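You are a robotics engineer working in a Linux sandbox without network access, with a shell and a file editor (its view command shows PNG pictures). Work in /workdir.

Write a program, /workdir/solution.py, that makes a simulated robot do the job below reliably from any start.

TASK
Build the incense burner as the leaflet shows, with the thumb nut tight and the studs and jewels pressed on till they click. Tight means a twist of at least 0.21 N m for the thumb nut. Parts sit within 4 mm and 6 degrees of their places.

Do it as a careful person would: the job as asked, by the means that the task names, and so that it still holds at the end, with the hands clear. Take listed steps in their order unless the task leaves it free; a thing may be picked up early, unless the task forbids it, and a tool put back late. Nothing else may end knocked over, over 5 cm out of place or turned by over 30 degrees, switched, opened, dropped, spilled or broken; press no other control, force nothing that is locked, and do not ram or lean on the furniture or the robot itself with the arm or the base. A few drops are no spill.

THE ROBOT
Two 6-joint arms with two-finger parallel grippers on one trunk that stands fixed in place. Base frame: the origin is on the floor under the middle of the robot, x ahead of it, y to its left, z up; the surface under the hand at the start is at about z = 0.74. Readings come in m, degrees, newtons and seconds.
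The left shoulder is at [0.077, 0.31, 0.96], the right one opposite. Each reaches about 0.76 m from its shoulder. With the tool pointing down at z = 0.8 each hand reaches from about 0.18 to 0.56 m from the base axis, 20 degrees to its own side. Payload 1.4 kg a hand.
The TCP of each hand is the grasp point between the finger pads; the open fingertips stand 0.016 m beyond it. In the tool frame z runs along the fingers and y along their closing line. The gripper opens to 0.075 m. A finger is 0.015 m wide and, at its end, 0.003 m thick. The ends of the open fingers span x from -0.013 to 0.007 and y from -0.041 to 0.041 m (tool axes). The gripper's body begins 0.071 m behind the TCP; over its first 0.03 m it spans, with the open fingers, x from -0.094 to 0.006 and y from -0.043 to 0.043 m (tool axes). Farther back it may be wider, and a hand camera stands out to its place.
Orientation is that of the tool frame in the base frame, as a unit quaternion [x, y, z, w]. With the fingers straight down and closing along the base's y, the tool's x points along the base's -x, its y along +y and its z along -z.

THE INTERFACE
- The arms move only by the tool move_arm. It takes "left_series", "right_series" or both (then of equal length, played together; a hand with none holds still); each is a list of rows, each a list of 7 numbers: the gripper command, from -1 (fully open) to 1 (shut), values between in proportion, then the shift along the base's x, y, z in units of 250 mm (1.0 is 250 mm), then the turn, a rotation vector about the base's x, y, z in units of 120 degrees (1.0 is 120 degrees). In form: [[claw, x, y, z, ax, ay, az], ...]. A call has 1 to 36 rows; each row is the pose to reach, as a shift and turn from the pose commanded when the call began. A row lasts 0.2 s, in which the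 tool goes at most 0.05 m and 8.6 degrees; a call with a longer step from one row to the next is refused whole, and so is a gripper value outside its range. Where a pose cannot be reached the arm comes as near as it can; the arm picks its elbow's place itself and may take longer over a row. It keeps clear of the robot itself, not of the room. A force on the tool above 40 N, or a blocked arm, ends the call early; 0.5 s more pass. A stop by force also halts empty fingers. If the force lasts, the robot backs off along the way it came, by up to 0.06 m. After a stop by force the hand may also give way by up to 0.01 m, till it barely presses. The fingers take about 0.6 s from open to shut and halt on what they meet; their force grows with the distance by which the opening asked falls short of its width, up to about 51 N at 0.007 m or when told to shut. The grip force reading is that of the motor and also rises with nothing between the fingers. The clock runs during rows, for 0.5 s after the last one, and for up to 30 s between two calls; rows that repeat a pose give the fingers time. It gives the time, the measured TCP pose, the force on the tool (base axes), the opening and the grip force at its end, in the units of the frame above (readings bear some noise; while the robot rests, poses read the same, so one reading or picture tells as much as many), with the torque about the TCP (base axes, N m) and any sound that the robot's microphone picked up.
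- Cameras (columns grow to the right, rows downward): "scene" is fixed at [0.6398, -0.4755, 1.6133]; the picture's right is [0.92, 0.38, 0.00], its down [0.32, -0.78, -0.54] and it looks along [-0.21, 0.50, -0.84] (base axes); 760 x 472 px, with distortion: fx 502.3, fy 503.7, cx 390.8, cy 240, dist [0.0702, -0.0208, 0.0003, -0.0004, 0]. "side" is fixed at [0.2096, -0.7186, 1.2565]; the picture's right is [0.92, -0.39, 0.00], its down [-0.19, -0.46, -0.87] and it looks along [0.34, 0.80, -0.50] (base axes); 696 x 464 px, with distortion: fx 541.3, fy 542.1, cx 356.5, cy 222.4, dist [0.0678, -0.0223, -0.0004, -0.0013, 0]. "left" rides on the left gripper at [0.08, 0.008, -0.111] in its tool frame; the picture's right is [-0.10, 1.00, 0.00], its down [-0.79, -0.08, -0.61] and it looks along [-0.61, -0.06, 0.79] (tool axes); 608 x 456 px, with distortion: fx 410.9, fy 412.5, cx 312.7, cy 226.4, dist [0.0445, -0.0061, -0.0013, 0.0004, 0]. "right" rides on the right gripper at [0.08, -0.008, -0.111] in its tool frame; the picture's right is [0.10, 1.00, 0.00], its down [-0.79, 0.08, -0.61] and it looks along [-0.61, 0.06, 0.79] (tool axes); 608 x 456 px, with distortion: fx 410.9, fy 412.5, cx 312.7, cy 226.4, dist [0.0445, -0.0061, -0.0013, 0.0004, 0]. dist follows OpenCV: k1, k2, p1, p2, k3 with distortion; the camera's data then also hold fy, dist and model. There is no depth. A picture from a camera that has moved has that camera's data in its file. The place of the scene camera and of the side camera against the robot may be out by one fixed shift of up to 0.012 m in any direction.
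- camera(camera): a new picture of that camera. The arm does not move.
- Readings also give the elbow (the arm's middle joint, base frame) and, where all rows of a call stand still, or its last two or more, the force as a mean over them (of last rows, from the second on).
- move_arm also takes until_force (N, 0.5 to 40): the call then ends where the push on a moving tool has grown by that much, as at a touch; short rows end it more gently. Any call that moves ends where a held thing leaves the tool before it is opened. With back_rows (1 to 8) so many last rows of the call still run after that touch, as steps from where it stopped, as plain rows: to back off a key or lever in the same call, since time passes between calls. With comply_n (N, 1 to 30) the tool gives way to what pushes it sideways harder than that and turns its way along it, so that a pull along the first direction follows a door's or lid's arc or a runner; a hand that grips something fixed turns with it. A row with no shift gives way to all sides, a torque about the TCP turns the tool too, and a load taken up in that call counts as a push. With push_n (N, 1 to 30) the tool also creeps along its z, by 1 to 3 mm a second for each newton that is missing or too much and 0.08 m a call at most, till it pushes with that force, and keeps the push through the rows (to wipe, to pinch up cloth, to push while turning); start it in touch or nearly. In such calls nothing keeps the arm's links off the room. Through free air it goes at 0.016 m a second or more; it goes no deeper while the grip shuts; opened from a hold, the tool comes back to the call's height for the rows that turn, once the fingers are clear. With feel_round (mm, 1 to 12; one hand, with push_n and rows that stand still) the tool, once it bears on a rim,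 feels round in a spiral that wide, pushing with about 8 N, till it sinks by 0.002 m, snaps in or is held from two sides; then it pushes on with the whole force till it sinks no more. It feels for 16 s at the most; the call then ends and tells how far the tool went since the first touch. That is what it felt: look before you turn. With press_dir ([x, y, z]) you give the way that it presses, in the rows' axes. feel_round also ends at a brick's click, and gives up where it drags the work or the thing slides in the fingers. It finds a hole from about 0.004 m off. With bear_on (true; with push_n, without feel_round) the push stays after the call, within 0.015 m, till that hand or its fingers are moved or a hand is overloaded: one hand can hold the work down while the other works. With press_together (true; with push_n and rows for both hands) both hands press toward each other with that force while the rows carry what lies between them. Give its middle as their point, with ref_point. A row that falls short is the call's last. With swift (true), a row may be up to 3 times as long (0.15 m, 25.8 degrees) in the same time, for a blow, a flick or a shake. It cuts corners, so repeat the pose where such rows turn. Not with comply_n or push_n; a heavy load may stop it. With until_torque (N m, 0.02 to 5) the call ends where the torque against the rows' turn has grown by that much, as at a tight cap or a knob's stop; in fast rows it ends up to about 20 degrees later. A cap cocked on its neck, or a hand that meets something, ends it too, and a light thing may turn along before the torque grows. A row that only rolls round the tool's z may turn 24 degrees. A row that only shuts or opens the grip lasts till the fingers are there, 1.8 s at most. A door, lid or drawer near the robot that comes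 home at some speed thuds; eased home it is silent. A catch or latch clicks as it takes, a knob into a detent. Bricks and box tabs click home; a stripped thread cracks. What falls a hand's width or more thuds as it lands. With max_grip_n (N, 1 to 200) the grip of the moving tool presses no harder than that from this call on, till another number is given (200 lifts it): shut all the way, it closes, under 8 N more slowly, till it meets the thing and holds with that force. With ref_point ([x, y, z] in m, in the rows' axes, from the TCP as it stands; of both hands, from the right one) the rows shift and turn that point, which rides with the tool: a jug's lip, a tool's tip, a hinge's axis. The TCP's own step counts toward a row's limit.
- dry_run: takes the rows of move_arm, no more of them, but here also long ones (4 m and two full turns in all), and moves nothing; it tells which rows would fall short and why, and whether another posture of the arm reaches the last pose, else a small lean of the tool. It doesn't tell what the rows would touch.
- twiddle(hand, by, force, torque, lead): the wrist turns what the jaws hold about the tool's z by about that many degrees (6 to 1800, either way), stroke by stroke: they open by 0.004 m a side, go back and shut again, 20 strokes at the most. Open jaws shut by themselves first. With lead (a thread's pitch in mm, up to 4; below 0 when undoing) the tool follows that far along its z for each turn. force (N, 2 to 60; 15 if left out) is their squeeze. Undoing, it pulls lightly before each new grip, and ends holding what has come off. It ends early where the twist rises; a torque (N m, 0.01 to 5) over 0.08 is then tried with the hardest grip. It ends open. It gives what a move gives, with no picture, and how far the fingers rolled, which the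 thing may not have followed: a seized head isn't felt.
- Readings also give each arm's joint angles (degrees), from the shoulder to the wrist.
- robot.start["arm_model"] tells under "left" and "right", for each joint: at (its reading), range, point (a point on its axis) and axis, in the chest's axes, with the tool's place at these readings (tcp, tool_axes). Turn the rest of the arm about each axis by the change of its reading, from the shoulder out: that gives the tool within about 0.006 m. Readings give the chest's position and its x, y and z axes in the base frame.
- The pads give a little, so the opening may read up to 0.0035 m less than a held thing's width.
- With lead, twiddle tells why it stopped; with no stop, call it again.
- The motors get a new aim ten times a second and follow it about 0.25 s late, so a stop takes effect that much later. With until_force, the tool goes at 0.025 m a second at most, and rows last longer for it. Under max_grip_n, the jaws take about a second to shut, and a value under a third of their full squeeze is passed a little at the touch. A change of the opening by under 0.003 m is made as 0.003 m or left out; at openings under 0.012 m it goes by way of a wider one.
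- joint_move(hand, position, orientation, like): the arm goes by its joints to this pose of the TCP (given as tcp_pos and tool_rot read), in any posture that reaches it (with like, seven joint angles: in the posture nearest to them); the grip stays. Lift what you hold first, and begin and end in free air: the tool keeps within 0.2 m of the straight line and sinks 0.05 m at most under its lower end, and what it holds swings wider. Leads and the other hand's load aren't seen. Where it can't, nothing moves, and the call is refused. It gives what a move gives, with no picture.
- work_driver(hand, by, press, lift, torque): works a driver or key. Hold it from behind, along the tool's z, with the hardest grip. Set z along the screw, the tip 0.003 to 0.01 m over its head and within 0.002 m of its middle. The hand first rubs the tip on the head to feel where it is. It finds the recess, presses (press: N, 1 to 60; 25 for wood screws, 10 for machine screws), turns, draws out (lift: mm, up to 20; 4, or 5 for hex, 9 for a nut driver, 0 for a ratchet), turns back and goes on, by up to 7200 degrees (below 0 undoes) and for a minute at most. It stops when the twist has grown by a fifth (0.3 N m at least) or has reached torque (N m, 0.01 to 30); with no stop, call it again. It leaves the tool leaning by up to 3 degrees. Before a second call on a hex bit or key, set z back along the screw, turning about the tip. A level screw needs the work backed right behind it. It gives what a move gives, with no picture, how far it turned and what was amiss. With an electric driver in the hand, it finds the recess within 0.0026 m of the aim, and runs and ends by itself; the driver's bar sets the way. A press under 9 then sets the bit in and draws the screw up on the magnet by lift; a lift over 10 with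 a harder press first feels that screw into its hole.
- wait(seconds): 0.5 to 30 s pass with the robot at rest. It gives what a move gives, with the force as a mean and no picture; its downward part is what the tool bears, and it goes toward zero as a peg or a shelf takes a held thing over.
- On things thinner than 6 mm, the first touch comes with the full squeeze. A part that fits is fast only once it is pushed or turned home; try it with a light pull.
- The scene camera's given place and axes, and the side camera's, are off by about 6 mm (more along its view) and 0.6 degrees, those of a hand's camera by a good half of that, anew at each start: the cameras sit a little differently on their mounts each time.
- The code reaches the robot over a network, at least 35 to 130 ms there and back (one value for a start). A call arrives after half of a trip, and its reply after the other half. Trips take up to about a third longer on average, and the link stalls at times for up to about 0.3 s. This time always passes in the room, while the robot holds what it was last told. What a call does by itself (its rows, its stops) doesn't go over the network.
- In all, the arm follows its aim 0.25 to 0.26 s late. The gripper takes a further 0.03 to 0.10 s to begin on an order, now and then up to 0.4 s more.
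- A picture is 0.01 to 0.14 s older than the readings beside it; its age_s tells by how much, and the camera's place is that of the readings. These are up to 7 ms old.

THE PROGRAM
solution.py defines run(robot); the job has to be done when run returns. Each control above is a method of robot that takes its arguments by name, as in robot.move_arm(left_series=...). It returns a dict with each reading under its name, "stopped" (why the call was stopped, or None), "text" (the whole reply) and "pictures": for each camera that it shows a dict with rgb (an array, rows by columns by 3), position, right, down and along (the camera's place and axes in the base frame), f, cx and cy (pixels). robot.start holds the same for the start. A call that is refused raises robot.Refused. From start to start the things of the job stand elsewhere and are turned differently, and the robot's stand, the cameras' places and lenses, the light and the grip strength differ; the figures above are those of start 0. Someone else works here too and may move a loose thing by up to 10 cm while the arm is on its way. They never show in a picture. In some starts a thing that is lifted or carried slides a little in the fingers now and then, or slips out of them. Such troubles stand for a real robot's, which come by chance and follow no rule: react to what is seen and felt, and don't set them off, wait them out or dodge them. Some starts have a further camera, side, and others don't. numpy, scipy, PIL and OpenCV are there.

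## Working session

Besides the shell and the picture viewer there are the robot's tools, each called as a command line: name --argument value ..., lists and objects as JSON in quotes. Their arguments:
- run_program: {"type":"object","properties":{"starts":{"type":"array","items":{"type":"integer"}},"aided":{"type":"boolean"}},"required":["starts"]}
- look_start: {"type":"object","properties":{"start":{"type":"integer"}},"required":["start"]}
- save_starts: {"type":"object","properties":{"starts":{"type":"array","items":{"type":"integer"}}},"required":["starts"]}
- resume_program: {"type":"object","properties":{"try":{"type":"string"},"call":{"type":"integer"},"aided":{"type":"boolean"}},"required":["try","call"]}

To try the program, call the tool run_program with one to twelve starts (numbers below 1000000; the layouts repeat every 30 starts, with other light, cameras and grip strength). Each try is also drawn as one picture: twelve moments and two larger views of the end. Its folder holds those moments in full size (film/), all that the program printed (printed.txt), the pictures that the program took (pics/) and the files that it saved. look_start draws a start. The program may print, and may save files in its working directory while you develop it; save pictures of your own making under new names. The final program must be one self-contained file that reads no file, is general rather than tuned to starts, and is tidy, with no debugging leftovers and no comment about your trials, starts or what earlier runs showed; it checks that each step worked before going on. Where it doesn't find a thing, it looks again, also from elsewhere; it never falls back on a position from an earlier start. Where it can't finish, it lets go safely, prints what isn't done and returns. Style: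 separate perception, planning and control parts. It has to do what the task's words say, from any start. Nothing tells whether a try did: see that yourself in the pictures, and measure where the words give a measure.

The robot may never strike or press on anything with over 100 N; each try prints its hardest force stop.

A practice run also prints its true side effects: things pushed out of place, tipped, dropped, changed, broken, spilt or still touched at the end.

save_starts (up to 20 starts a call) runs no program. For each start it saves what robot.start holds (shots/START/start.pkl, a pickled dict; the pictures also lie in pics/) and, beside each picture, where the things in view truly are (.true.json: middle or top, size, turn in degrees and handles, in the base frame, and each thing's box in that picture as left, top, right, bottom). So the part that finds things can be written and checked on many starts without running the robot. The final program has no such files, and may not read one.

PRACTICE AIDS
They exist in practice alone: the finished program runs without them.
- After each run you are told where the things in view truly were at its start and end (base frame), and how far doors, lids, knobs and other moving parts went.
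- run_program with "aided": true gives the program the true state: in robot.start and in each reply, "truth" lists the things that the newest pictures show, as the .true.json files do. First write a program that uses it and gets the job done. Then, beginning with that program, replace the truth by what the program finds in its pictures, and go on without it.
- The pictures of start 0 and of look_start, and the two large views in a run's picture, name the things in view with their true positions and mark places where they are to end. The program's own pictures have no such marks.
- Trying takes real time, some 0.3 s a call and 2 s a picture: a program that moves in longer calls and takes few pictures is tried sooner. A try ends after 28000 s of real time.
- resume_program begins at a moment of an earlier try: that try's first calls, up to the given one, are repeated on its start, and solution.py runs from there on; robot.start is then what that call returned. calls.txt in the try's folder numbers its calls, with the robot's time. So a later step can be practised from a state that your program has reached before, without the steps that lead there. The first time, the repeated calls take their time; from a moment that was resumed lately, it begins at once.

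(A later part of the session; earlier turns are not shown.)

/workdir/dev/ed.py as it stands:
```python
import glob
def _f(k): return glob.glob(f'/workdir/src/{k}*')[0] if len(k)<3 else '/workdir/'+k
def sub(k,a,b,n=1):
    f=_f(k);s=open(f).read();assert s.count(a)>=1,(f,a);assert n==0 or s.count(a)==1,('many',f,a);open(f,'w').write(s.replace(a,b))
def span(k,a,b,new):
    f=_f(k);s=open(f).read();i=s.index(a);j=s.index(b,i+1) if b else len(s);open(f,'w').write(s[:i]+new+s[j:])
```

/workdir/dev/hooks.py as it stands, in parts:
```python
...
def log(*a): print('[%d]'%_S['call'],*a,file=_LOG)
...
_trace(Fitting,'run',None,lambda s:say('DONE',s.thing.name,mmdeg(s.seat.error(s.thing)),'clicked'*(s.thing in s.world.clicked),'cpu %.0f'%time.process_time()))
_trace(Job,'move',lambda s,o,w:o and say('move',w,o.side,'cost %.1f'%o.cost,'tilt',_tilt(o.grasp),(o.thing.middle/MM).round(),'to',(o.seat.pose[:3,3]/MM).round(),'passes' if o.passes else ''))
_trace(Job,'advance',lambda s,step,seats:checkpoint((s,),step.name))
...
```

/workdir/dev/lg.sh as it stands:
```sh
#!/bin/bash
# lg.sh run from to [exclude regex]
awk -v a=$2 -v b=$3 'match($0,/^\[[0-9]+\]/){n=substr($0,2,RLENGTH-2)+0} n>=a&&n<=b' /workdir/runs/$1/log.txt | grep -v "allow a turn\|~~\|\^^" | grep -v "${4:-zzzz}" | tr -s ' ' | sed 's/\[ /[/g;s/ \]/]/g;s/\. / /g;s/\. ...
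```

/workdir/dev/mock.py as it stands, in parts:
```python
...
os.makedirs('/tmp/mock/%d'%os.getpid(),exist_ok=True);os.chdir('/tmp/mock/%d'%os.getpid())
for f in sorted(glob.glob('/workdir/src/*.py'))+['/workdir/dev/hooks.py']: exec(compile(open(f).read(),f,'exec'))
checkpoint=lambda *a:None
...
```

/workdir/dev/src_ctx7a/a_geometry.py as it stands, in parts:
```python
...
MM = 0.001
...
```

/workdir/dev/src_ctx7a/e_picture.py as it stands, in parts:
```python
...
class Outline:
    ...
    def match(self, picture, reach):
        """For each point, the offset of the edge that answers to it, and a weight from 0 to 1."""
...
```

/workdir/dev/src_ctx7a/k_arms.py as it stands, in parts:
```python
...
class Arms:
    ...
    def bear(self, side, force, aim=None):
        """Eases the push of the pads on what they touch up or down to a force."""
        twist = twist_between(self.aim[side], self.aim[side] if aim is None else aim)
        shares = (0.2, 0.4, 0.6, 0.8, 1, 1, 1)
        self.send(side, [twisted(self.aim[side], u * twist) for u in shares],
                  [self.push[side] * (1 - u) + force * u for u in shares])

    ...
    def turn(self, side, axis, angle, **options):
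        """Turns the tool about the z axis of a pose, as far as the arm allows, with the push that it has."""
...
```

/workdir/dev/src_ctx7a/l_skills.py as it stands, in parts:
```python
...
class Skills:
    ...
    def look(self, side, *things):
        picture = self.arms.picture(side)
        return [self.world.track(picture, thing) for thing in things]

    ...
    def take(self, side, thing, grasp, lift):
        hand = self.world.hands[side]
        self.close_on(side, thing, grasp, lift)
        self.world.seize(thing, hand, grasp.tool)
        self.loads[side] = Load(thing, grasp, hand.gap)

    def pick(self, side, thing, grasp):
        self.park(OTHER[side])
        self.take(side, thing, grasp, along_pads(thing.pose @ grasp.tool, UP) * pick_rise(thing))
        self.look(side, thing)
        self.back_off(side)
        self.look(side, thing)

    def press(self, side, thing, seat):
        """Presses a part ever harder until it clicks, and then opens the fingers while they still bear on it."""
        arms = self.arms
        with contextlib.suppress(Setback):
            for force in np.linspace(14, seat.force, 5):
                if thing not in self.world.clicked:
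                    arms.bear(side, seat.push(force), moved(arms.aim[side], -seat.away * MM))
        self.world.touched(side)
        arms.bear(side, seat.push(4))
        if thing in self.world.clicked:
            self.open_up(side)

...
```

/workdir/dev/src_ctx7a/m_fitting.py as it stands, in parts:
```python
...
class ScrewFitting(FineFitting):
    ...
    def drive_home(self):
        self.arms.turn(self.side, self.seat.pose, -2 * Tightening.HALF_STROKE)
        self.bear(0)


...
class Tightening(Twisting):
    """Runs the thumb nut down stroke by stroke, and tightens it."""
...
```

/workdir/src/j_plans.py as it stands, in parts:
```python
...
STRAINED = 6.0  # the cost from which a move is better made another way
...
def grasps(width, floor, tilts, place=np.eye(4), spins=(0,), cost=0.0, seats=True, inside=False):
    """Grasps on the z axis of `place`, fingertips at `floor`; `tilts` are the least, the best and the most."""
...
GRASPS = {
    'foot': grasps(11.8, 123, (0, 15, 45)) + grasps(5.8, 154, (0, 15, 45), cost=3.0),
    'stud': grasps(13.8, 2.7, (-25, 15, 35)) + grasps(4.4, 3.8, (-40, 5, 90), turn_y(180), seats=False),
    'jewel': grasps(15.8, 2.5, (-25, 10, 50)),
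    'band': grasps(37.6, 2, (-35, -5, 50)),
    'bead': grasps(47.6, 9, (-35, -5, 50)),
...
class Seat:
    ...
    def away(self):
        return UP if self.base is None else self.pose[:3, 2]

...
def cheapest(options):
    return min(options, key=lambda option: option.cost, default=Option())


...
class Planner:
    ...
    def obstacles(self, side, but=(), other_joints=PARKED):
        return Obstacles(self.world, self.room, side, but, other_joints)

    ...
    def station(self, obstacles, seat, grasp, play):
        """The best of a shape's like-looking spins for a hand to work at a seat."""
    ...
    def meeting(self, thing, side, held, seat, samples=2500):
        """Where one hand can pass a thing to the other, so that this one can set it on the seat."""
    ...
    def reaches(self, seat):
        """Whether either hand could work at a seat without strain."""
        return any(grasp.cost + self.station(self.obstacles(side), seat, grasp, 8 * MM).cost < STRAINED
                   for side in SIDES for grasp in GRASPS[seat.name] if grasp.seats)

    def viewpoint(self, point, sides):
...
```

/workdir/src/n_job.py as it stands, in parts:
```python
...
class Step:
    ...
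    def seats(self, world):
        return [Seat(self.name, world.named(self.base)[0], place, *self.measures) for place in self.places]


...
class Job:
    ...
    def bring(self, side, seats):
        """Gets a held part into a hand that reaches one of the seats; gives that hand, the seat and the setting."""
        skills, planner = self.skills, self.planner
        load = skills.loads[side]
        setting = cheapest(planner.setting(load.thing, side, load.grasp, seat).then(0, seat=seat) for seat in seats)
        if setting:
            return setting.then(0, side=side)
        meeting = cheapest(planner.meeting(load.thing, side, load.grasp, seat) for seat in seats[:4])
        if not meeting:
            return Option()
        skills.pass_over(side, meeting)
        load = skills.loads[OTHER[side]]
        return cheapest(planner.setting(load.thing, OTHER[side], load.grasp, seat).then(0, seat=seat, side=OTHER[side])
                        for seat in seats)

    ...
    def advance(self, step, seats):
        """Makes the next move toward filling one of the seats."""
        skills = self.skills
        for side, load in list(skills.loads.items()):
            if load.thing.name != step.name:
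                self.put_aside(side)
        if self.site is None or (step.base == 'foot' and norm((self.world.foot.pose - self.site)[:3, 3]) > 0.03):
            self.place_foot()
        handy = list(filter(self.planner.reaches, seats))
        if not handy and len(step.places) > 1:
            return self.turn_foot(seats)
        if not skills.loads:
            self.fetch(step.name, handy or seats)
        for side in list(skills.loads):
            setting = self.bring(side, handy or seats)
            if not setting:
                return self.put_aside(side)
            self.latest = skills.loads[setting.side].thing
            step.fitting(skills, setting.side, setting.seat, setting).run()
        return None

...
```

```bash
cd /workdir && N=75 W=130 dev/lg.sh 029_start152 311 375 "fit .* foot\|lean" | awk '!(/fit / && seen[$1$3$4]++)'
```

```text
[315] fit right stud n190 sup 0.75 surprise 0.8 [-1.5 1.2 -2 -0.2 0.9 -0.6]
[316] nudge r [-9.2 4.9 23.6] -> [-1 3.6 1.5 -0.1 -0.5 0.6] F [-3.1, -2.0, 0.3]
[317] fit right stud n192 sup 0.72 surprise 2.8 [1.4 -2.6 0.4 -0.2 0 -0.1]
[318] nudge r [-2.3 6 1.1] -> [0.7 -0.1 -0.6 0.1 0.1 -0.1] F [-10.3, -5.8, 2.3]
[319] nudge r [-3.8 3.1 7.8] -> [-1.7 -0.4 -0.3 0.1 0.3 -0.3] F [-2.5, -0.4, 0.6]
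[320] gap r 0.0 -> 3.4 51.0
[321] fit right stud n131 sup 0.74 surprise 0.9 [0.3 0.9 0.2 -0.2 0.4 -0.3]
[323] fit right stud n131 sup 0.72 surprise 0.5 [0.2 0.2 -0 -0.2 0.2 -0.2]
[323] ## pass cost 4.4 [381 -131 1007]
[326] fit right stud n130 sup 0.73 surprise 0.8 [0.2 -0.1 -0.1 0.3 0.2 0.1]
[329] fit left stud n118 sup 0.77 surprise 0.5 [-0.6 1.1 0.5 0.3 0.1 -0]
[330] nudge l [-7.1 21.8 -1.4] -> [-2.3 0.8 -0.6 -0.1 0.1 -0.3] F [-1.0, 0.1, 0.3]
[331] fit left stud n119 sup 0.75 surprise 0.6 [-0.1 0.8 -0.5 0.2 0.1 0]
[332] nudge l [-6.4 9 -2.1] -> [1.2 0.6 -2.6 0.2 0.2 0.2] F [-3.6, 2.5, 0.9]
[333] nudge l [1.2 0.6 -2.6] -> [0.1 -1.2 -0.9 -0 -0.1 0.1] F [-0.6, 0.5, 0.4]
[334] gap l 0.0 -> 12.2 51.2
[336] gap r 10.4 -> 10.3 0.1
[338] fit left stud n71 sup 0.66 surprise 0.6 [-0.5 0.6 -0.5 -0.1 -0.1 -0.2]
[339] ## fit stud left cost 0.9 tilt -10 [-50 34 112 39 8 52]
[342] fit left stud n70 sup 0.64 surprise 0.7 [0 -0.1 -0.2 0.5 -0.3 0]
[342] look stud AT [-0.2 -4.1 16.4 -0.5 0.5 0] F [-0.6, -0.4, -0.2]
[343] nudge l [-1.5 -0 13.4] -> [-1.7 0.8 0.2 0.2 0.1 0.1] F [-0.8, 0.7, 1.2]
[344] nudge l [-1.7 0.8 0.2] -> [-0.9 -0.2 -0.3 0.1 0.1 -0.3] F [0.0, -0.9, -0.5]
[344] hover stud AT [-0.2 -4.6 2.7 0.1 -0.1 -0] F [0.0, -0.9, -0.5]
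[345] sink stud AT [-0.8 -5.5 0.3 0.1 0 -0] F [-1.2, 1.0, 3.2]
[347] fit left stud n70 sup 0.70 surprise 1.3 [-0 -0.2 -0.4 0.8 -0.5 -0]
[347] look stud AT [-0.9 -5.1 -0.1 -0.3 -0.8 -0] F [-0.8, 0.6, 6.0]
[347] bears_on_gate stud AT [-0.8 -5.1 -0 -0.3 -0.8 -0] F [-0.8, 0.6, 6.0]
[349] sink stud AT [2.4 -3.2 4.1 -0.2 -1.5 -0] F [-0.6, -0.5, 0.3]
[350] nudge l [3.1 1.9 -0.9] -> [1 -0.8 1.3 0.1 -0.2 0.1] F [2.2, -1.3, -0.4]
[350] hover stud AT [-0.8 -1 6.3 -0.2 -0.1 -0] F [2.2, -1.3, -0.4]
[351] fit left stud n74 sup 0.72 surprise 1.9 [0.1 0.1 -0.1 2.9 -1.2 0]
[351] look stud AT [-0.7 -1.4 5.6 -1.3 -2.8 0] F [2.2, -1.3, -0.4]
[352] nudge l [1.1 -1.6 2.6] -> [0.2 -1 0.8 0.1 -0 0.3] F [0.5, -1.1, 0.1]
[353] nudge l [0.2 -1 0.8] -> [0.7 -0.1 0.5 -0.3 0 -0.2] F [0.2, 0.2, -1.0]
[354] nudge l [0.7 -0.1 0.5] -> [0.4 0 0.6 -0.3 0.1 -0.2] F [-0.1, -1.3, 0.0]
[354] hover stud AT [-0.1 -0.3 3.6 0.1 0.3 0] F [-0.1, -1.3, 0.0]
[355] sink stud AT [-1.1 -0.8 -0.5 -0.2 0.4 -0] F [0.4, 0.9, 2.9]
[358] rub stud AT [-1.1 -0.6 -0.6 0.1 0.5 0] F [1.1, 1.0, 3.7]
[360] fit left stud n75 sup 0.78 surprise 0.2 [0.1 -0 0 -0 -0.1 0]
[360] look stud AT [-0.7 -0.3 -0.1 -0.3 0.4 0] F [0.0, 1.0, 8.0]
[360] bears_on_gate stud AT [-0.6 -0.3 -0 -0.3 0.4 -0] F [0.0, 1.0, 8.0]
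[362] sink stud AT [3 0.2 5.7 -0.1 -0.5 0] F [0.5, -0.3, -0.7]
[363] nudge l [-0.2 2.9 0.6] -> [0.9 -0.6 1.7 0 -0.1 0.1] F [-0.8, 1.5, -0.2]
[363] hover stud AT [-0.6 -0.9 6.7 -0.1 -0 -0] F [-0.8, 1.5, -0.2]
[364] fit left stud n76 sup 0.75 surprise 0.8 [0.1 0.1 -0 1 -0.6 0]
[364] look stud AT [-1.5 -0.6 5.9 -0.6 -0.6 0] F [-0.8, 1.5, -0.2]
[365] nudge l [0.5 -1.7 2.9] -> [-0.4 -0.6 -0.7 -0.2 -0.1 0.1] F [0.2, -1.3, -0.8]
[366] nudge l [-0.4 -0.6 -0.7] -> [-0.8 -0 -0.3 -0.1 0 -0.4] F [0.4, -0.8, -1.0]
[367] nudge l [-0.8 -0 -0.3] -> [-0.1 -0.1 0.7 0.1 0.1 -0] F [-0.2, 0.9, -0.9]
[367] hover stud AT [-0.1 0.2 3.7 0.1 -0.1 -0] F [-0.2, 0.9, -0.9]
[368] sink stud AT [-1.4 -1.4 0.1 -0.1 0.2 -0] F [-1.4, 1.0, 2.3]
[371] rub stud AT [-1.8 -0.8 -0.1 -0.1 0.6 0] F [-0.1, 1.2, 2.7]
[373] fit left stud n77 sup 0.78 surprise 0.8 [0 -0 0 -0.5 -0.1 0]
[373] look stud AT [-2.3 -0.2 0.1 -0.2 1 0] F [-0.1, 0.3, 8.5]
[373] bears_on_gate stud AT [-2.4 -0.2 0 -0.2 1 0] F [-0.1, 0.3, 8.5]
[375] sink stud AT [0.8 0.8 5.5 0.1 0.2 -0] F [0.2, 0.0, -0.2]
[375] hover stud AT [0.8 0.8 5.5 0.1 0.2 -0] F [0.2, 0.0, -0.2]
```

```bash
cd /workdir && cat dev/z.py; grep "look stud" runs/029_start152/log.txt | awk -F'[][]' '$2>340 && $2<560' | tr -s ' ' | cut -c1-75 | awk 'NR%2==0' | head -20; python dev/z.py 4 029s152:331,338,347,351,360,364,373,537
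```

```text
# z.py cols run:calls  -> zoom around the fingertips
import sys
exec(open('/workdir/dev/load.py').read())
ims=[];R=int(os.environ.get('R',70));S=int(os.environ.get('S',250))
for a in sys.argv[2:]:
    run,items=a.split(':')
    for c in items.split(','):
        p=shot(run,int(c));u,v=int(p.middle[0]),int(p.middle[1])+int(os.environ.get('DV',-35))
        im=cv2.resize((255*(np.clip(p.rgb[v-R:v+R,u-R:u+R,::-1],0,255)/255)**.7).astype(np.uint8)[::-1,::-1],(S,S),interpolation=cv2.INTER_CUBIC)
        ims.append(label(im,run+' '+c))
sheet(ims,int(sys.argv[1]))
[347] look stud AT [-0.9 -5.1 -0.1 -0.3 -0.8 -0. ] F [-0.8, 0.6, 6.0]
[360] look stud AT [-0.7 -0.3 -0.1 -0.3 0.4 0. ] F [0.0, 1.0, 8.0]
[373] look stud AT [-2.3 -0.2 0.1 -0.2 1. 0. ] F [-0.1, 0.3, 8.5]
[384] look stud AT [-0.8 -1.6 0.1 -0.2 1. 0. ] F [-0.9, 0.7, 5.9]
[396] look stud AT [-0.7 -1.4 0.1 -0.4 0.6 0. ] F [-1.4, 1.5, 7.3]
[409] look stud AT [-0.9 -0.6 0. -0.2 -0.2 0. ] F [-0.1, -0.3, 9.5]
[422] look stud AT [-3. -0.7 -0.1 0. 1.2 0. ] F [-0.7, 0.4, 8.4]
[436] look stud AT [-0.5 -1.5 0.2 -0.2 0.7 0. ] F [-0.5, 0.9, 9.3]
[446] look stud AT [-0.8 -6.2 -0.1 -0. 0.4 0. ] F [0.3, 0.0, 2.6]
[457] look stud AT [-0.5 -1.9 -0.1 -0.4 0.1 0. ] F [2.7, -2.2, 8.5]
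[470] look stud AT [-0.2 -0.2 0. -0.3 -0.3 0. ] F [-0.1, -0.8, 9.8]
[483] look stud AT [ 0.6 -0.5 0.1 -0. 0.2 -0. ] F [0.1, -0.4, 7.6]
[496] look stud AT [-0.4 -1.1 0.2 -0.3 0.1 0. ] F [0.0, -0.3, 8.7]
[506] look stud AT [-1.6 -2.5 0.2 -0.5 0.3 -0. ] F [1.1, 0.4, 6.9]
[518] look stud AT [-0.3 -1.2 -0.1 0. 0.2 -0. ] F [0.5, -0.1, 8.9]
[528] look stud AT [-0. -2.7 0.2 -0.6 -0. -0. ] F [1.8, -0.4, 6.7]
[539] look stud AT [ 0.4 -6.8 0.3 -0.2 0. -0. ] F [1.0, 1.2, 5.7]
[552] look stud AT [-0.3 0.7 -3.6 0.2 0.3 0. ] F [-1.1, -0.9, 5.0]Traceback (most recent call last):
  File "/workdir/dev/z.py", line 8, in <module>
    p=shot(run,int(c));u,v=int(p.middle[0]),int(p.middle[1])+int(os.environ.get('DV',-35))
  File "<string>", line 47, in shot
KeyError: 537
```

View /workdir/dev/v.png

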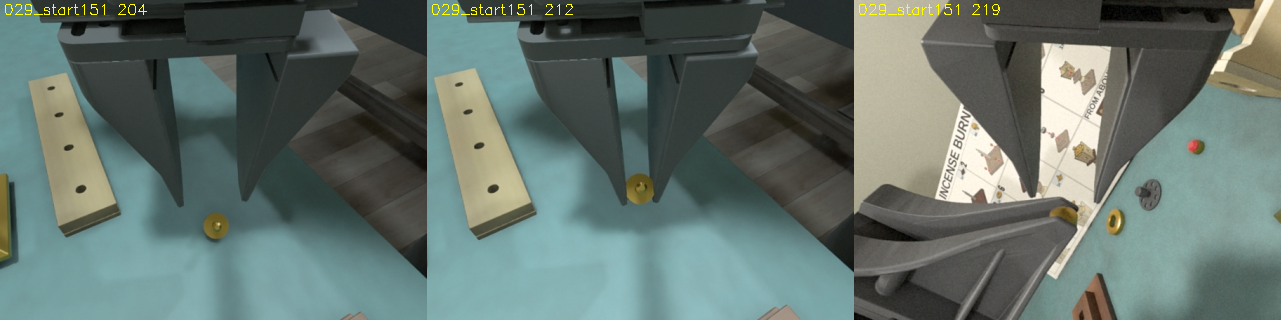

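```bash
cd /workdir && S=300 python dev/z.py 4 029s152:338,342,347,360,373,470,539,552
```

```text
(no output)
```

View /workdir/dev/v.png

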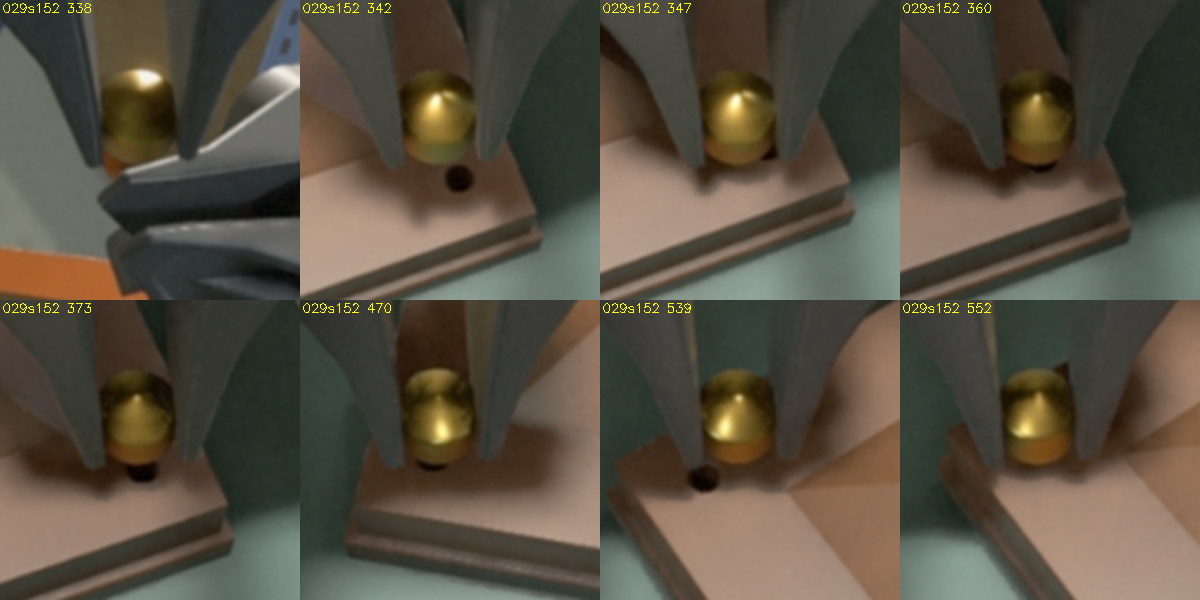

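```bash
cd /workdir && cat > dev/ft.py <<'E'
# ft.py name runs... : tilt of the grip, calls per fitting
import sys,re,glob
name=sys.argv[1];rows=[]
for r in sys.argv[2:]:
    for f in sorted(glob.glob(f'/workdir/runs/{r}_*/log.txt')):
        cur=None
        for l in open(f):
            m=re.match(r'\[(\d+)\] ## (.*)',l)
            if not m: continue
            n,t=int(m[1]),m[2]
            if cur: rows.append((cur[1],n-cur[0],cur[2],t[:4],f.split('/')[3][-3:],cur[0]));cur=None
            k=re.match(rf'fit {name} (\w+) cost (\S+) tilt (\S+)',t)
            if k: cur=(n,int(k[3]),k[1][0]+k[2])
print(' | '.join(f'{t}:{n}'+('' if e=='DONE' else '!')+(f'({s}@{c})' if n>42 or e!='DONE' else '') for t,n,_,e,s,c in sorted(rows)))
E
for n in stud jewel nut; do echo $n; python dev/ft.py $n 027 028 029; done
```

```text
stud
-10:64(132@209) | -10:99!(152@339) | -5:28 | -5:91!(152@439) | -1:28 | -1:41 | 4:29 | 9:34 | 10:29 | 14:28 | 18:27 | 19:25 | 19:26 | 20:27 | 20:31 | 23:32 | 24:25 | 24:26 | 24:27 | 24:27 | 24:31 | 25:24 | 25:26 | 26:29 | 26:29 | 27:32 | 28:39 | 29:26 | 29:28 | 29:29 | 29:30 | 29:34 | 30:29 | 31:25 | 31:26 | 31:27 | 32:32 | 33:26 | 33:27 | 33:27 | 33:42 | 34:24 | 34:26 | 34:26 | 34:26 | 34:27 | 34:28 | 34:28 | 34:30 | 35:27 | 35:30 | 36:28
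jewel
-6:25 | -6:27 | -6:75!(135@429) | 4:16 | 4:17 | 4:19 | 4:25!(135@402) | 4:30 | 4:48(131@160) | 5:17 | 5:20 | 5:23 | 5:25 | 5:26 | 5:35 | 8:15 | 8:21 | 8:22 | 8:23 | 8:67(135@326) | 9:17 | 9:19 | 9:20 | 9:25 | 9:27 | 9:27 | 9:28 | 9:42 | 9:48(130@319) | 9:56(137@314) | 12:24 | 17:15 | 18:17 | 18:18 | 18:19 | 18:26 | 18:26 | 22:18 | 22:23 | 23:21 | 23:24 | 24:22 | 27:25 | 27:52(134@435) | 28:18 | 28:20 | 28:29 | 33:25 | 33:27 | 34:41 | 36:18 | 36:52(156@418) | 36:57(151@465) | 36:60(135@546) | 36:67!(152@712) | 37:27 | 37:59!(152@651) | 37:117(133@389) | 43:59(130@575) | 43:121!(130@453) | 50:19 | 50:42 | 50:69!(137@480) | 53:40 | 66:44!(152@896) | 66:95!(152@800)
nut
-2:26 | -1:24 | -1:25 | -1:25 | -1:28 | -1:37 | 0:4!(156@695) | 0:24 | 0:26 | 0:26 | 0:29 | 0:30 | 0:90!(155@603) | 1:25 | 1:28
```

```bash
cd /workdir && N=64 W=100 dev/lg.sh 029_start152 651 712 "fit right\|lean\|nudge" ; S=300 python dev/z.py 4 029s152:$(grep "look jewel" runs/029_start152/log.txt | awk -F'[][]' '$2>650 && $2<712{printf "%s,",$2}' | cut -d, -f1-8)
```

```text
[651] ## fit jewel right cost 1.2 tilt 37 [56 31 113 17 8 -98]
[654] look jewel AT [-2.2 -3.1 16.3 -0.1 0.1 -0] F [-0.2, 0.2, 0.5]
[655] hover jewel AT [0.5 0.2 4.6 -0.1 -0 0] F [-0.4, 0.0, 1.2]
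[656] look jewel AT [0.6 0.1 4.5 -0.1 -0 0] F [-0.4, 0.0, 1.2]
[661] hover jewel AT [-0.4 0.4 2.5 0.3 -0 0] F [0.4, -0.3, 0.5]
[662] sink jewel AT [0.2 1.8 -0.3 0.5 -0.1 -0] F [-2.5, -1.2, 4.1]
[665] rub jewel AT [0.9 2.4 -0.2 0.6 0 -0] F [-2.3, -1.6, 3.4]
[667] look jewel AT [0.5 2 -0.1 0.3 -0.4 -0] F [-3.8, -0.6, 9.0]
[667] bears_on_gate jewel AT [0.4 2.1 -0 0.3 -0.4 -0] F [-3.8, -0.6, 9.0]
[669] sink jewel AT [2.6 1.3 3.6 -0.2 -0.6 0] F [1.4, 1.0, -0.6]
[670] hover jewel AT [0.7 0.4 4.8 -0.1 0.1 0] F [0.3, 0.8, -0.6]
[671] look jewel AT [0.8 2.5 2.8 0.4 -0.3 -0] F [0.3, 0.8, -0.6]
[674] hover jewel AT [0.3 -0.1 3.4 0.2 0.1 0] F [1.4, 0.4, -0.8]
[675] sink jewel AT [-1.6 -0.4 -1.1 -0.1 0.3 -0] F [-0.7, 0.5, 0.7]
[678] rub jewel AT [4.1 6.1 -0.8 0.8 -0.3 0] F [-1.9, -2.9, 1.2]
[680] look jewel AT [4.1 5.4 0 0.8 -0.7 -0] F [-2.8, -0.1, 6.5]
[680] bears_on_gate jewel AT [4.1 5.4 0 0.8 -0.7 0] F [-2.8, -0.1, 6.5]
[682] sink jewel AT [1.2 -1.1 8 -0.4 -0.1 0] F [0.4, 0.6, -0.5]
[684] hover jewel AT [-0.7 -0.5 6.7 -0.2 -0.2 -0] F [-0.8, -0.7, 0.6]
[685] look jewel AT [0.2 -0.1 6.1 -0.2 -0.7 -0] F [-0.8, -0.7, 0.6]
[687] hover jewel AT [-0.5 -0.5 2.3 -0.1 0.2 -0] F [-0.5, 0.1, 0.7]
[688] sink jewel AT [0.9 1.2 -0.5 0.3 -0 -0] F [-3.9, -2.2, 3.8]
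[691] rub jewel AT [1.4 1.4 -0.6 0 -0.2 -0] F [-1.6, -1.6, 5.0]
[693] look jewel AT [0.9 1.1 -0.2 0 -0.2 0] F [-3.4, -1.2, 7.2]
[693] bears_on_gate jewel AT [0.7 1.2 -0 0 -0.2 0] F [-3.4, -1.2, 7.2]
[695] sink jewel AT [1.5 0.6 2.8 0.2 -0.5 0] F [0.6, 1.2, 0.2]
[696] hover jewel AT [0.2 1.3 4.8 0.2 0.4 -0] F [0.9, 0.2, 0.2]
[697] look jewel AT [0.1 3.3 2.7 0.4 -0.1 -0] F [0.9, 0.2, 0.2]
[699] hover jewel AT [-0.1 0.6 3.9 0.1 -0.1 0] F [0.0, -0.4, -0.1]
[700] sink jewel AT [-0.2 -1.1 -1.6 -0 0 -0] F [-1.8, -0.1, 0.3]
[703] look jewel AT [3.9 -0.8 -2 -0.2 0 0] F [-2.0, 1.5, 3.6]
[710] look jewel AT [5.3 -2.3 -6.8 -0.2 0.2 0] F [-0.5, 0.6, 1.1]
[710] ## SETBACK the jewel has missed its seat
[712] ## fit jewel right cost 1.4 tilt 36 [57 31 114 17 6 -98]
```

View /workdir/dev/v.png

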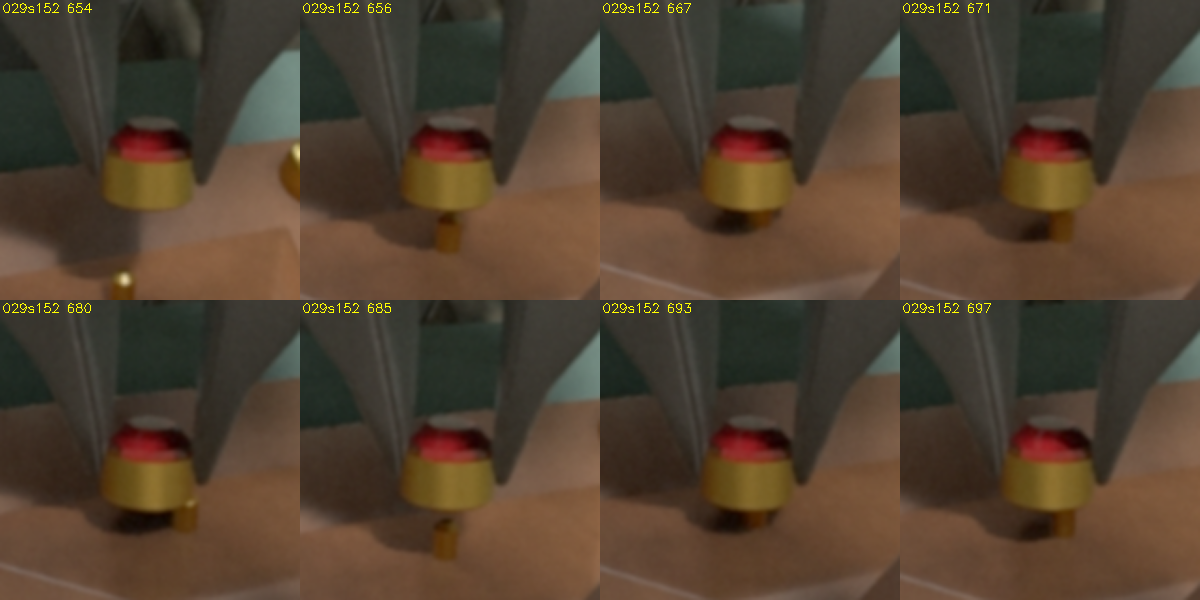

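```bash
cd /workdir && N=34 W=120 dev/lg.sh 029_start152 654 686 "lean\|fit right jewel\|hover\|bears\|sink\|rub" | awk '!(/fit / && seen[$1$3$4]++)'; H=300 python dev/v.py 3 029s152:656,667,671; sed -n '/^class Hand/,$p' src/d_robot.py src/g_belief.py | head -50
```

```text
[654] fit right foot n207 sup 0.67 surprise 1.6 [-0.4 -3.2 1.5 -0.2 -0.1 -0.1]
[654] look jewel AT [-2.2 -3.1 16.3 -0.1 0.1 -0] F [-0.2, 0.2, 0.5]
[655] nudge r [-5 3 10.3] -> [-0.2 -0.3 -0.7 0.1 0 -0] F [-0.4, 0.0, 1.2]
[656] fit right foot n210 sup 0.68 surprise 0.7 [-0.1 -0.1 0.1 -0.1 0 0]
[656] look jewel AT [0.6 0.1 4.5 -0.1 -0 0] F [-0.4, 0.0, 1.2]
[657] nudge r [-1.3 -0.2 0.8] -> [-1.9 -0.3 -2.2 -0.2 -0.1 0.4] F [-1.8, -3.8, 1.0]
[658] nudge r [-1.9 -0.3 -2.2] -> [0.9 0.5 0.4 -0 -0.2 0.4] F [-1.2, -1.5, 1.4]
[659] nudge r [0.9 0.5 0.4] -> [1 -0.5 -0.1 0.1 0.3 -0.1] F [-0.9, -1.1, -1.1]
[660] nudge r [1 -0.5 -0.1] -> [0.5 0.6 0.4 0.2 0.2 -0.3] F [0.1, -0.7, -0.1]
[661] nudge r [0.5 0.6 0.4] -> [0.6 -0.3 -0.2 -0.1 0 -0.3] F [0.4, -0.3, 0.5]
[667] fit right foot n202 sup 0.66 surprise 0.8 [0.1 -1.4 -1 -0.4 -0.1 -0.3]
[667] look jewel AT [0.5 2 -0.1 0.3 -0.4 -0] F [-3.8, -0.6, 9.0]
[670] nudge r [-1 -1.4 -2.6] -> [-0.4 -0.4 -0.6 -0.2 -0.1 0.4] F [0.3, 0.8, -0.6]
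[671] fit right foot n209 sup 0.68 surprise 1.3 [-1.1 2.7 1.6 0.3 -0.1 0.5]
[671] look jewel AT [0.8 2.5 2.8 0.4 -0.3 -0] F [0.3, 0.8, -0.6]
[672] nudge r [-0.4 -2.3 -0.6] -> [0.9 1.2 1.4 0 -0.1 -0.2] F [0.6, -0.1, -1.3]
[673] nudge r [0.9 1.2 1.4] -> [0.2 1.2 1 0 -0.1 -0.2] F [0.6, 0.6, -0.5]
[674] nudge r [0.2 1.2 1] -> [-0.6 0.2 0.1 -0.1 -0.1 -0.2] F [1.4, 0.4, -0.8]
[680] fit right foot n210 sup 0.66 surprise 1.0 [1.3 -2.2 -1.4 -0.2 0.1 -0.5]
[680] look jewel AT [4.1 5.4 0 0.8 -0.7 -0] F [-2.8, -0.1, 6.5]
[683] nudge r [-2.7 1 1.6] -> [-0.8 0.3 1.7 0.2 0 0.3] F [0.7, 1.6, -0.3]
[684] nudge r [-0.8 0.3 1.7] -> [-0.4 0.4 1.8 0.2 0.2 0.1] F [-0.8, -0.7, 0.6]
[685] fit right foot n213 sup 0.67 surprise 0.6 [0.2 0.8 0.9 0.2 -0.1 0.2]
[685] look jewel AT [0.2 -0.1 6.1 -0.2 -0.7 -0] F [-0.8, -0.7, 0.6]
[686] nudge r [-1.8 0 2.4] -> [1.4 0.7 1.6 0.4 -0.4 -0.2] F [-0.8, 0.7, 0.9]
class Hand(Frame):
    """The true tool frame: the joints' readings plus unknown offsets and the sag under gravity."""

    def __init__(self, side):
        super().__init__(Frame(None, shift(*arm_base(side))), np.eye(4))
        self.side, self.gap = side, FULL_GAP
        self.joints, self.offsets = np.zeros(6), np.zeros(6)

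    def bend(self, joints):
        return self.offsets + JOINT_SAG * gravity_torques(self.side, joints)

    def read(self, joints):
        self.joints, self.true_joints = joints, joints + self.bend(joints)
        self.local = moved(tool_pose(self.side, self.true_joints), -arm_base(self.side))

    def sensitivity(self):
        return arm_jacobian(self.side, self.true_joints)

    def correct(self, change):
        self.offsets = self.offsets + np.degrees(change)
        self.read(self.joints)

    @property
    def stand(self):
        """Carries the arm's model to where the arm truly stands."""
        return self.parent.local @ shift(*-arm_base(self.side))

    def pose_at(self, joints):
        return self.stand @ tool_pose(self.side, joints + self.bend(joints))

    def joints_for(self, pose, margin=0.0):
        """The readings at which the tool truly has this pose, or None if it is out of reach."""
        joints = solve_joints(self.side, inverse(self.stand) @ pose, -10)
        if joints is None or joint_margin(joints - self.offsets) < margin:
            return None
        return joints - self.bend(joints - self.offsets)

    def balls(self, joints=None, gap=None):
        joints = self.true_joints + (0 if joints is None else joints - self.joints)
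        return carried(self.stand, arm_balls(self.side, joints, self.gap if gap is None else gap))


class Belief:
    def __init__(self):
        self.frames, self.covariance = [], np.zeros((0, 0))

    def _slot(self, frame):
        first = 6 * self.frames.index(frame)
        return slice(first, first + 6)
```

View /workdir/dev/v.png

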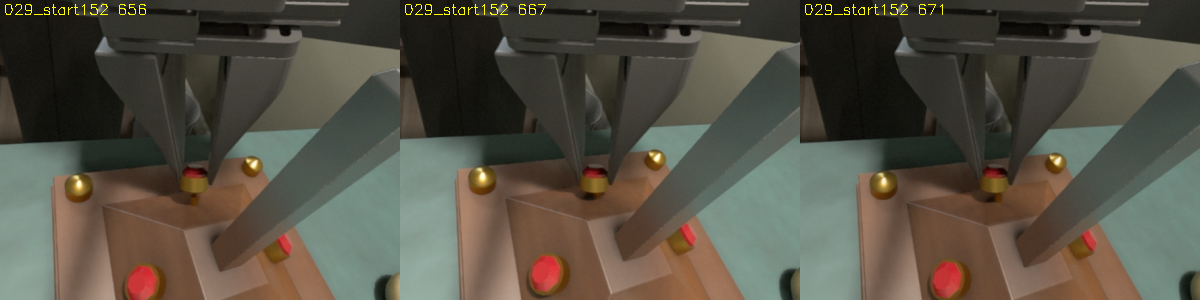

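```bash
cd /workdir && PYTHONPATH=dev python - <<'E'
from ed import *
sub('j',"grasps(13.8, 2.7, (-25, 15, 35))","grasps(13.8, 2.7, (15, 25, 35))")
sub('j',"'jewel': grasps(15.8, 2.5, (-25, 10, 50)),","'jewel': grasps(15.8, 2.5, (0, 10, 30)) + grasps(15.8, 2.5, (-25, 10, 50), cost=0.1, seats=False),")
sub('j','''        """Whether either hand could work at a seat without strain."""
        return any(grasp.cost + self.station(self.obstacles(side), seat, grasp, 8 * MM).cost < STRAINED
                   for side in SIDES for grasp in GRASPS[seat.name] if grasp.seats)
''','''        """Whether either hand could work at a seat without strain; one that faces the robot is too poorly seen."""
        return seat.away[0] > -0.4 and any(
            grasp.cost + self.station(self.obstacles(side), seat, grasp, 8 * MM).cost < STRAINED
            for side in SIDES for grasp in GRASPS[seat.name] if grasp.seats)
''')
sub('n','''            if load.thing.name != step.name:
''','''            if load.thing.name != step.name or load.tries >= step.fitting.TRIES_PER_GRIP:
''')
sub('n','''        meeting = cheapest(planner.meeting(load.thing, side, load.grasp, seat) for seat in seats[:4])
''','''        meeting = cheapest(planner.meeting(load.thing, side, load.grasp, seat) for seat in seats[:4] if load.tries < 5)
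''')
sub('l','''        self.look(side, thing)
        self.take(taker, thing,''','''        self.look(side, thing)
        load.tries += 1
        self.take(taker, thing,''')
sub('m','''        self.arms.turn(self.side, self.seat.pose, -2 * Tightening.HALF_STROKE)
        self.bear(0)''','''        with contextlib.suppress(Setback):
            self.arms.turn(self.side, self.seat.pose, -2 * Tightening.HALF_STROKE)
        self.bear(0)''')
sub('dev/hooks.py',",'passes' if o.passes else ''","")
E
N=40 W=130 dev/lg.sh 029_start155 603 660 "fit \(right\|left\)\|lean\|nudge\|hover\|bears"; N=14 W=200 dev/lg.sh 029_start156 684 704 "fit \(right\|left\)"
```

```text
[603] ## fit nut left cost 0.2 tilt 0 [-35 35 74 69 1 -5]
[605] look nut AT [1.1 0.9 15.3 -0.4 0.3 0] F [-0.6, 0.1, -1.3]
[606] turn 90 torque -0.02 F [0.7, -0.7, -0.4] roll -89
[607] look nut AT [-3.3 -0.9 12.4 0.5 -0.2 -0] F [0.7, -0.7, -0.4]
[610] sink nut AT [1.1 -5.8 0.1 -0.2 -0.5 -0] F [1.5, 0.7, 4.3]
[612] look nut AT [1.7 -5.7 0.9 0.2 -0.5 0] F [-1.1, 1.0, 1.8]
[614] sink nut AT [0.6 -5.1 5.6 0.2 -0 0] F [-1.0, 0.4, -0.9]
[616] look nut AT [-1.5 -2.3 4.3 0.7 -0.2 -0] F [-1.4, 0.7, -1.2]
[618] sink nut AT [0.9 0.5 -0.5 -0.3 -0.3 0] F [0.7, -0.2, 0.2]
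[621] rub nut AT [0.7 1.2 -0.7 -0.1 -0.2 -0] F [-1.5, 0.5, 0.4]
[623] look nut AT [0.8 -0 0.2 -0.2 -0.5 -0] F [1.0, 0.6, 8.4]
[625] sink nut AT [-0.1 -0.5 7.2 -0.3 0 -0] F [0.1, 0.2, -1.2]
[628] look nut AT [-0.3 1.3 5.1 0.1 -0.4 0] F [-4.9, 2.1, -1.4]
[631] sink nut AT [0.7 -0.3 -0.2 -0.2 -0.4 0] F [1.0, -0.1, 3.8]
[634] rub nut AT [0 -0.4 -0.2 0.1 0.1 -0] F [1.4, -1.0, 4.5]
[636] look nut AT [0.3 -0.1 -0 -0.1 -0.1 0] F [-0.8, 0.9, 5.7]
[638] sink nut AT [-0.1 -0.5 5.7 -0.5 0 -0] F [-1.2, 0.6, -1.0]
[639] look nut AT [-0.5 -0.5 4.3 -0.1 -0.1 -0] F [-1.2, 0.6, -1.0]
[642] sink nut AT [1 -0.7 0.1 -0.1 -0.3 0] F [1.6, -1.1, 3.4]
[645] rub nut AT [0.9 -0.4 -0.4 0.1 0.3 -0] F [0.8, -0.3, 3.4]
[647] look nut AT [0.7 -1.2 0.1 -0.2 -0.1 -0] F [-0.6, 0.8, 8.1]
[649] sink nut AT [0.5 -1.2 6.8 -0.3 -0 -0] F [2.0, -1.1, 0.0]
[651] look nut AT [-0.1 0.2 3.9 -0.1 0 -0] F [1.0, -0.3, -0.9]
[652] sink nut AT [-0.1 0.4 -0.4 -0.1 -0.1 0] F [1.8, -0.9, 3.4]
[655] rub nut AT [-0.7 0.1 -0.4 0.2 0.2 0] F [2.9, -1.4, 4.5]
[657] look nut AT [-0.1 0.5 0 -0 0 0] F [-0.9, -0.7, 6.7]
[659] sink nut AT [-0.8 -0.2 6.3 -0.2 0.1 0] F [-1.2, 0.6, -1.5]
[660] look nut AT [-1 0.4 5.2 -0.1 0 -0] F [-1.2, 0.6, -1.5]
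[684] ## DONE washer [-0.7 -1.1 1 -0 -0.1 0] cpu 150
[684] ## move nut left cost 3.3 tilt 0 [590 413 747] to [379 66 892] 
[687] nudge l [1.4 0.2 35] -> [-3.2 1.1 -4.8 -0.3 0.5 0.3] F [4.0, 0.3, -0.7]
[689] nudge l [-1.1 1.7 5.8] -> [1.6 0.7 4.5 -0.1 -0.5 -0] F [-2.5, -0.4, -0.5]
[690] nudge l [1.6 0.7 4.5] -> [1.6 0.7 1.9 0.3 -0.4 -0.3] F [-3.0, -1.2, 1.0]
[691] nudge l [1.6 0.7 1.9] -> [-0.2 -0 -0.6 0 0.1 -0.2] F [-2.0, -1.4, 0.4]
[692] gap l 0.0 -> 27.7 57.1
[695] ## fit nut left cost 0.4 tilt 0 [-41 36 72 70 1 33]
[696] TEXT move_arm None ['left hand out of reach, approached as far as the arm can: row 1 (row 1: joint 4 at its end (1 is at the shoulder); short by 0.01 m and 1.0 degrees)']
[698] fit scene foot None
[698] fit scene foot None
[698] fit scene capital n38 sup 0.83 surprise 0.4 [0.5 -0.4 -0 -0 0 -0]
[698] look nut AT [342.3 -217.2 -97.5 0.5 1.2 0] F [-3.3, -0.3, 0.3]
[699] TEXT move_arm None ["left hand out of reach, approached as far as the arm can: row 18 (row 18: the arm would meet the robot's body; short by 0.024 m and 3.0 degrees)"]
```

```bash
cd /workdir && cat src/k_arms.py; N=30 W=130 dev/lg.sh 029_start155 690 730 "fit \(right\|left\)\|lean\|nudge\|hover\|bears"; R=90 S=300 python dev/z.py 4 029s155:605,612,623,636
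```

```text
# =============================================================================
# Control: the arms
# =============================================================================


class Setback(Exception):
    """Something did not go as planned; the step can be tried again."""


def eased(count):
    u = np.arange(1, count + 1) / count
    return 0.3 * u + 0.7 * u * u * (3 - 2 * u)


class Arms:
    """Turns true poses into rows for the robot, and books its readings and pictures in the world."""

    ROW_SHIFT, ROW_TURN, ROWS = 0.045, math.radians(8), 18

    def __init__(self, robot, world):
        self.robot, self.world = robot, world
        self.read = {}
        self._book(robot.start)
        self.aim, self.commanded = dict(self.read), dict(self.read)
        self.push = {side: np.zeros(3) for side in SIDES}
        self.gap_asked = {side: hand.gap for side, hand in world.hands.items()}

    def _listen(self, reply):
        for line in re.findall(r'heard.*', reply.get('text', '')):
            for sound in re.findall(r'snap|click|pop', line):
                self.world.hear(sound)
        return reply

    def _book(self, reply):
        self.reply = self._listen(reply)
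        for side in SIDES:
            self.read[side] = pose_from_reading(reply[f'{side}_tcp_pos'], reply[f'{side}_tool_rot'])
            joints = solve_joints(side, self.read[side], -20)
            if joints is None:
                joints = joints_from_reading(side, reply[f'{side}_joint angles'])
            self.world.read_arm(side, joints, reply[f'{side}_finger_gap'])

    def _row_share(self, a, b):
        step = twist_between(a, b)
        return max(norm(step[:3]) / self.ROW_SHIFT, norm(step[3:]) / self.ROW_TURN)

    def _spaced(self, pose_at, least=1):
        """Poses along a path given over 0..1, near enough to each other for rows."""
        count = least
        while True:
            poses = [pose_at(u) for u in eased(count)]
            share = max(map(self._row_share, [pose_at(0.0)] + poses, poses))
            if share <= 1:
                return poses
            count = math.ceil(count * share)

    def _toward(self, side, aim, least=1):
        start = self.aim[side]
        twist = twist_between(start, aim)
        return self._spaced(lambda u: twisted(start, u * twist), least)

    def _stages(self, side, aims, pushes):
        """Yields a command for each row, with the aim and the push that it serves."""
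        last = self.commanded[side]
        for aim, push in zip(aims, pushes):
            joints = solve_joints(side, aim, -20) if push.any() else None
            command = aim if joints is None else tool_pose(side, leaning(side, joints, push))
            for share in np.linspace(0, 1, 2 + int(self._row_share(last, command) - 0.01))[1:]:
                yield twisted(last, share * twist_between(last, command)), aim, push
            last = command

    def send(self, side, aims, pushes=None, **options):
        claw = float(np.clip(1 - 2 * self.gap_asked[side] / FULL_GAP, -1, 1))
        stages = list(self._stages(side, aims, pushes or [self.push[side]] * len(aims)))
        for first in range(0, len(stages), self.ROWS):
            chunk = stages[first:first + self.ROWS]
            commands = [self.commanded[side]] + [stage[0] for stage in chunk]
            rows = [[claw] + (twist_between(commands[0], pose) / spread(250, 120)).tolist() for pose in commands[1:]]
            try:
                self._book(self.robot.move_arm(**{f'{side}_series': rows}, **options))
            except self.robot.Refused as refusal:
                raise Setback(f'a move was refused ({refusal})') from refusal
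            self.commanded[side], self.aim[side], self.push[side] = chunk[-1]
            if self.reply['stopped']:
                self._start_afresh(side)
                raise Setback(f'the {side} arm was stopped ({self.reply["stopped"]})')
            for row, short in re.findall(r'row (\d+):[^()]*?short by ([\d.]+) m', self.reply['text'])[-1:]:
                before, missed = commands[int(row) - 1:int(row) + 1]
                back = twist_between(missed, before)
                self.commanded[side] = twisted(missed, back * min(1.0, float(short) / (norm(back[:3]) + 1e-6)))
                _, self.aim[side], self.push[side] = chunk[int(row) - 1]
                raise Setback(f'the {side} arm falls short of its aim')

    def _start_afresh(self, side):
        self.aim[side] = self.commanded[side] = self.read[side]
        self.push[side] = np.zeros(3)

    def glide(self, side, aim, rows=1):
        aims = self._toward(side, aim, rows)
        self.send(side, aims + aims[-1:])

    def bear(self, side, force, aim=None):
        """Eases the push of the pads on what they touch up or down to a force."""
        twist = twist_between(self.aim[side], self.aim[side] if aim is None else aim)
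        shares = (0.2, 0.4, 0.6, 0.8, 1, 1, 1)
        self.send(side, [twisted(self.aim[side], u * twist) for u in shares],
                  [self.push[side] * (1 - u) + force * u for u in shares])

    def follow(self, side, route):
        """Goes through free air, by way of the postures of a route."""
        if self._row_share(self.commanded[side], self.read[side]) > 0.25:
            self._start_afresh(side)
        start, aims = self.world.hands[side].joints, []
        for a, b in zip([start] + route, route):
            aims += self._spaced(lambda u: tool_pose(side, a + (b - a) * u), 2)
        self.send(side, aims + aims[-1:])

    def relax(self, side):
        """Takes the strain off whatever the hand touches."""
        self.glide(side, self.read[side], 2)

    def joints_for(self, side, pose):
        joints = self.world.hands[side].joints_for(pose, -2)
        if joints is None:
            raise Setback(f'a pose is out of the {side} arm\'s reach')
        return joints

    def aim_for(self, side, pose, gain=1.0):
        """The present aim, moved by what the tool is off a pose."""
        return twisted(self.aim[side], gain * twist_between(self.read[side], tool_pose(side, self.joints_for(side, pose))))

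    def nudge(self, side, pose, gain=1.0):
        aim = self.aim_for(side, pose, gain)
        self.glide(side, aim, 1 + int(norm(aim[:3, 3] - self.aim[side][:3, 3]) / 0.012))

    def settle(self, side, pose, axis, sideways, lengthways, tries=8):
        """Nudges until the tool rests near enough to a pose, across and along an axis, or is blocked."""
        needed = self.aim_for(side, pose)
        for attempt in range(tries):
            error = twist_between(self.world.hands[side].pose, pose)
            along = error[:3] @ axis
            if abs(along) < lengthways and norm(error[:3] - along * axis) < sideways and norm(error[3:]) < 0.02:
                break
            if attempt and norm(self.aim[side][:3, 3] - needed[:3, 3]) > 12 * MM:
                break
            self.nudge(side, pose, 0.75 if attempt else 1.0)

    def turn(self, side, axis, angle, **options):
        """Turns the tool about the z axis of a pose, as far as the arm allows, with the push that it has."""
        hand, postures = self.world.hands[side], []
        for each in np.linspace(0, angle, 2 + int(abs(angle) / 7)):
            joints = hand.joints_for(axis @ turn_z(each) @ inverse(axis) @ hand.pose, 3)
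            if joints is None and postures:
                break
            postures.append(hand.joints if joints is None else joints)
        lead = twist_between(tool_pose(side, postures[0]), self.aim[side])
        self.send(side, [twisted(tool_pose(side, joints), lead) for joints in postures[1:] + postures[-1:]], **options)

    def set_gap(self, side, gap, **options):
        self.gap_asked[side] = gap
        self.send(side, [self.aim[side]] * 2, **options)

    def picture(self, name, data=None):
        picture = Picture(name, data or self._listen(self.robot.camera(camera=name))['pictures'][name])
        if name in SIDES:
            known = self.world.cameras.get(name)
            mount = known.local if known else inverse(self.read[name]) @ picture.nominal
            picture.mask_fingers(mount, self.world.hands[name].gap)
        return picture


[691] look nut AT [0.9 -0.2 0 -0.1 -0.1 0] F [0.6, -0.2, 7.2]
[693] sink nut AT [-0.4 -0.9 7 -0.5 -0 -0] F [-0.7, 0.1, -0.7]
[693] ## SETBACK the nut does not find its way in
[694] ## fit nut left cost 0.2 tilt 0 [-33 34 76 68 0 -18]
[696] look nut AT [3.5 2.4 12.3 -0.8 1.1 -0] F [-1.3, 1.2, -1.3]
[697] turn 90 torque -0.02 F [1.5, -1.7, -0.1] roll -104
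[698] look nut AT [-2.9 4.3 10.2 -0.5 -0.5 -0] F [1.5, -1.7, -0.1]
[701] sink nut AT [2.2 -6.5 -0.1 -0 -0.4 -0] F [1.9, -1.4, 3.4]
[703] look nut AT [2 -6.5 0.8 0.3 -0.5 0] F [-0.7, 0.5, 2.4]
[705] sink nut AT [1.8 -6.6 8 0.1 -0.1 -0] F [0.3, 0.3, -0.8]
[708] look nut AT [-1 -1.2 5 0.8 -0.3 -0] F [1.8, -0.8, -0.6]
[714] sink nut AT [-0.1 -0.5 -1.8 -0.4 -0.1 0] F [-0.1, -0.6, 1.2]
[717] look nut AT [-0.9 -1.3 -6.7 0.5 0.1 -0] F [-0.9, -0.6, 4.7]
[719] turn -180 torque 0.06 F [-0.7, -1.0, 4.7] roll 63
[722] gap l 36.4 -> 36.1 0.1
[724] ## DONE nut [0.3 -0.4 5.8 -0.1 -0.1 -0] cpu 145
[724] ## tighten left
[726] turn 85 torque -0.04 F [-0.6, -0.1, 0.1] roll -84
[727] foot [376 82] -0.1 cap -0.0 nut [0.4 -0.4 5.6 -0.1 -0.1 -0]
[729] gap l 0.0 -> 27.8 50.9
```

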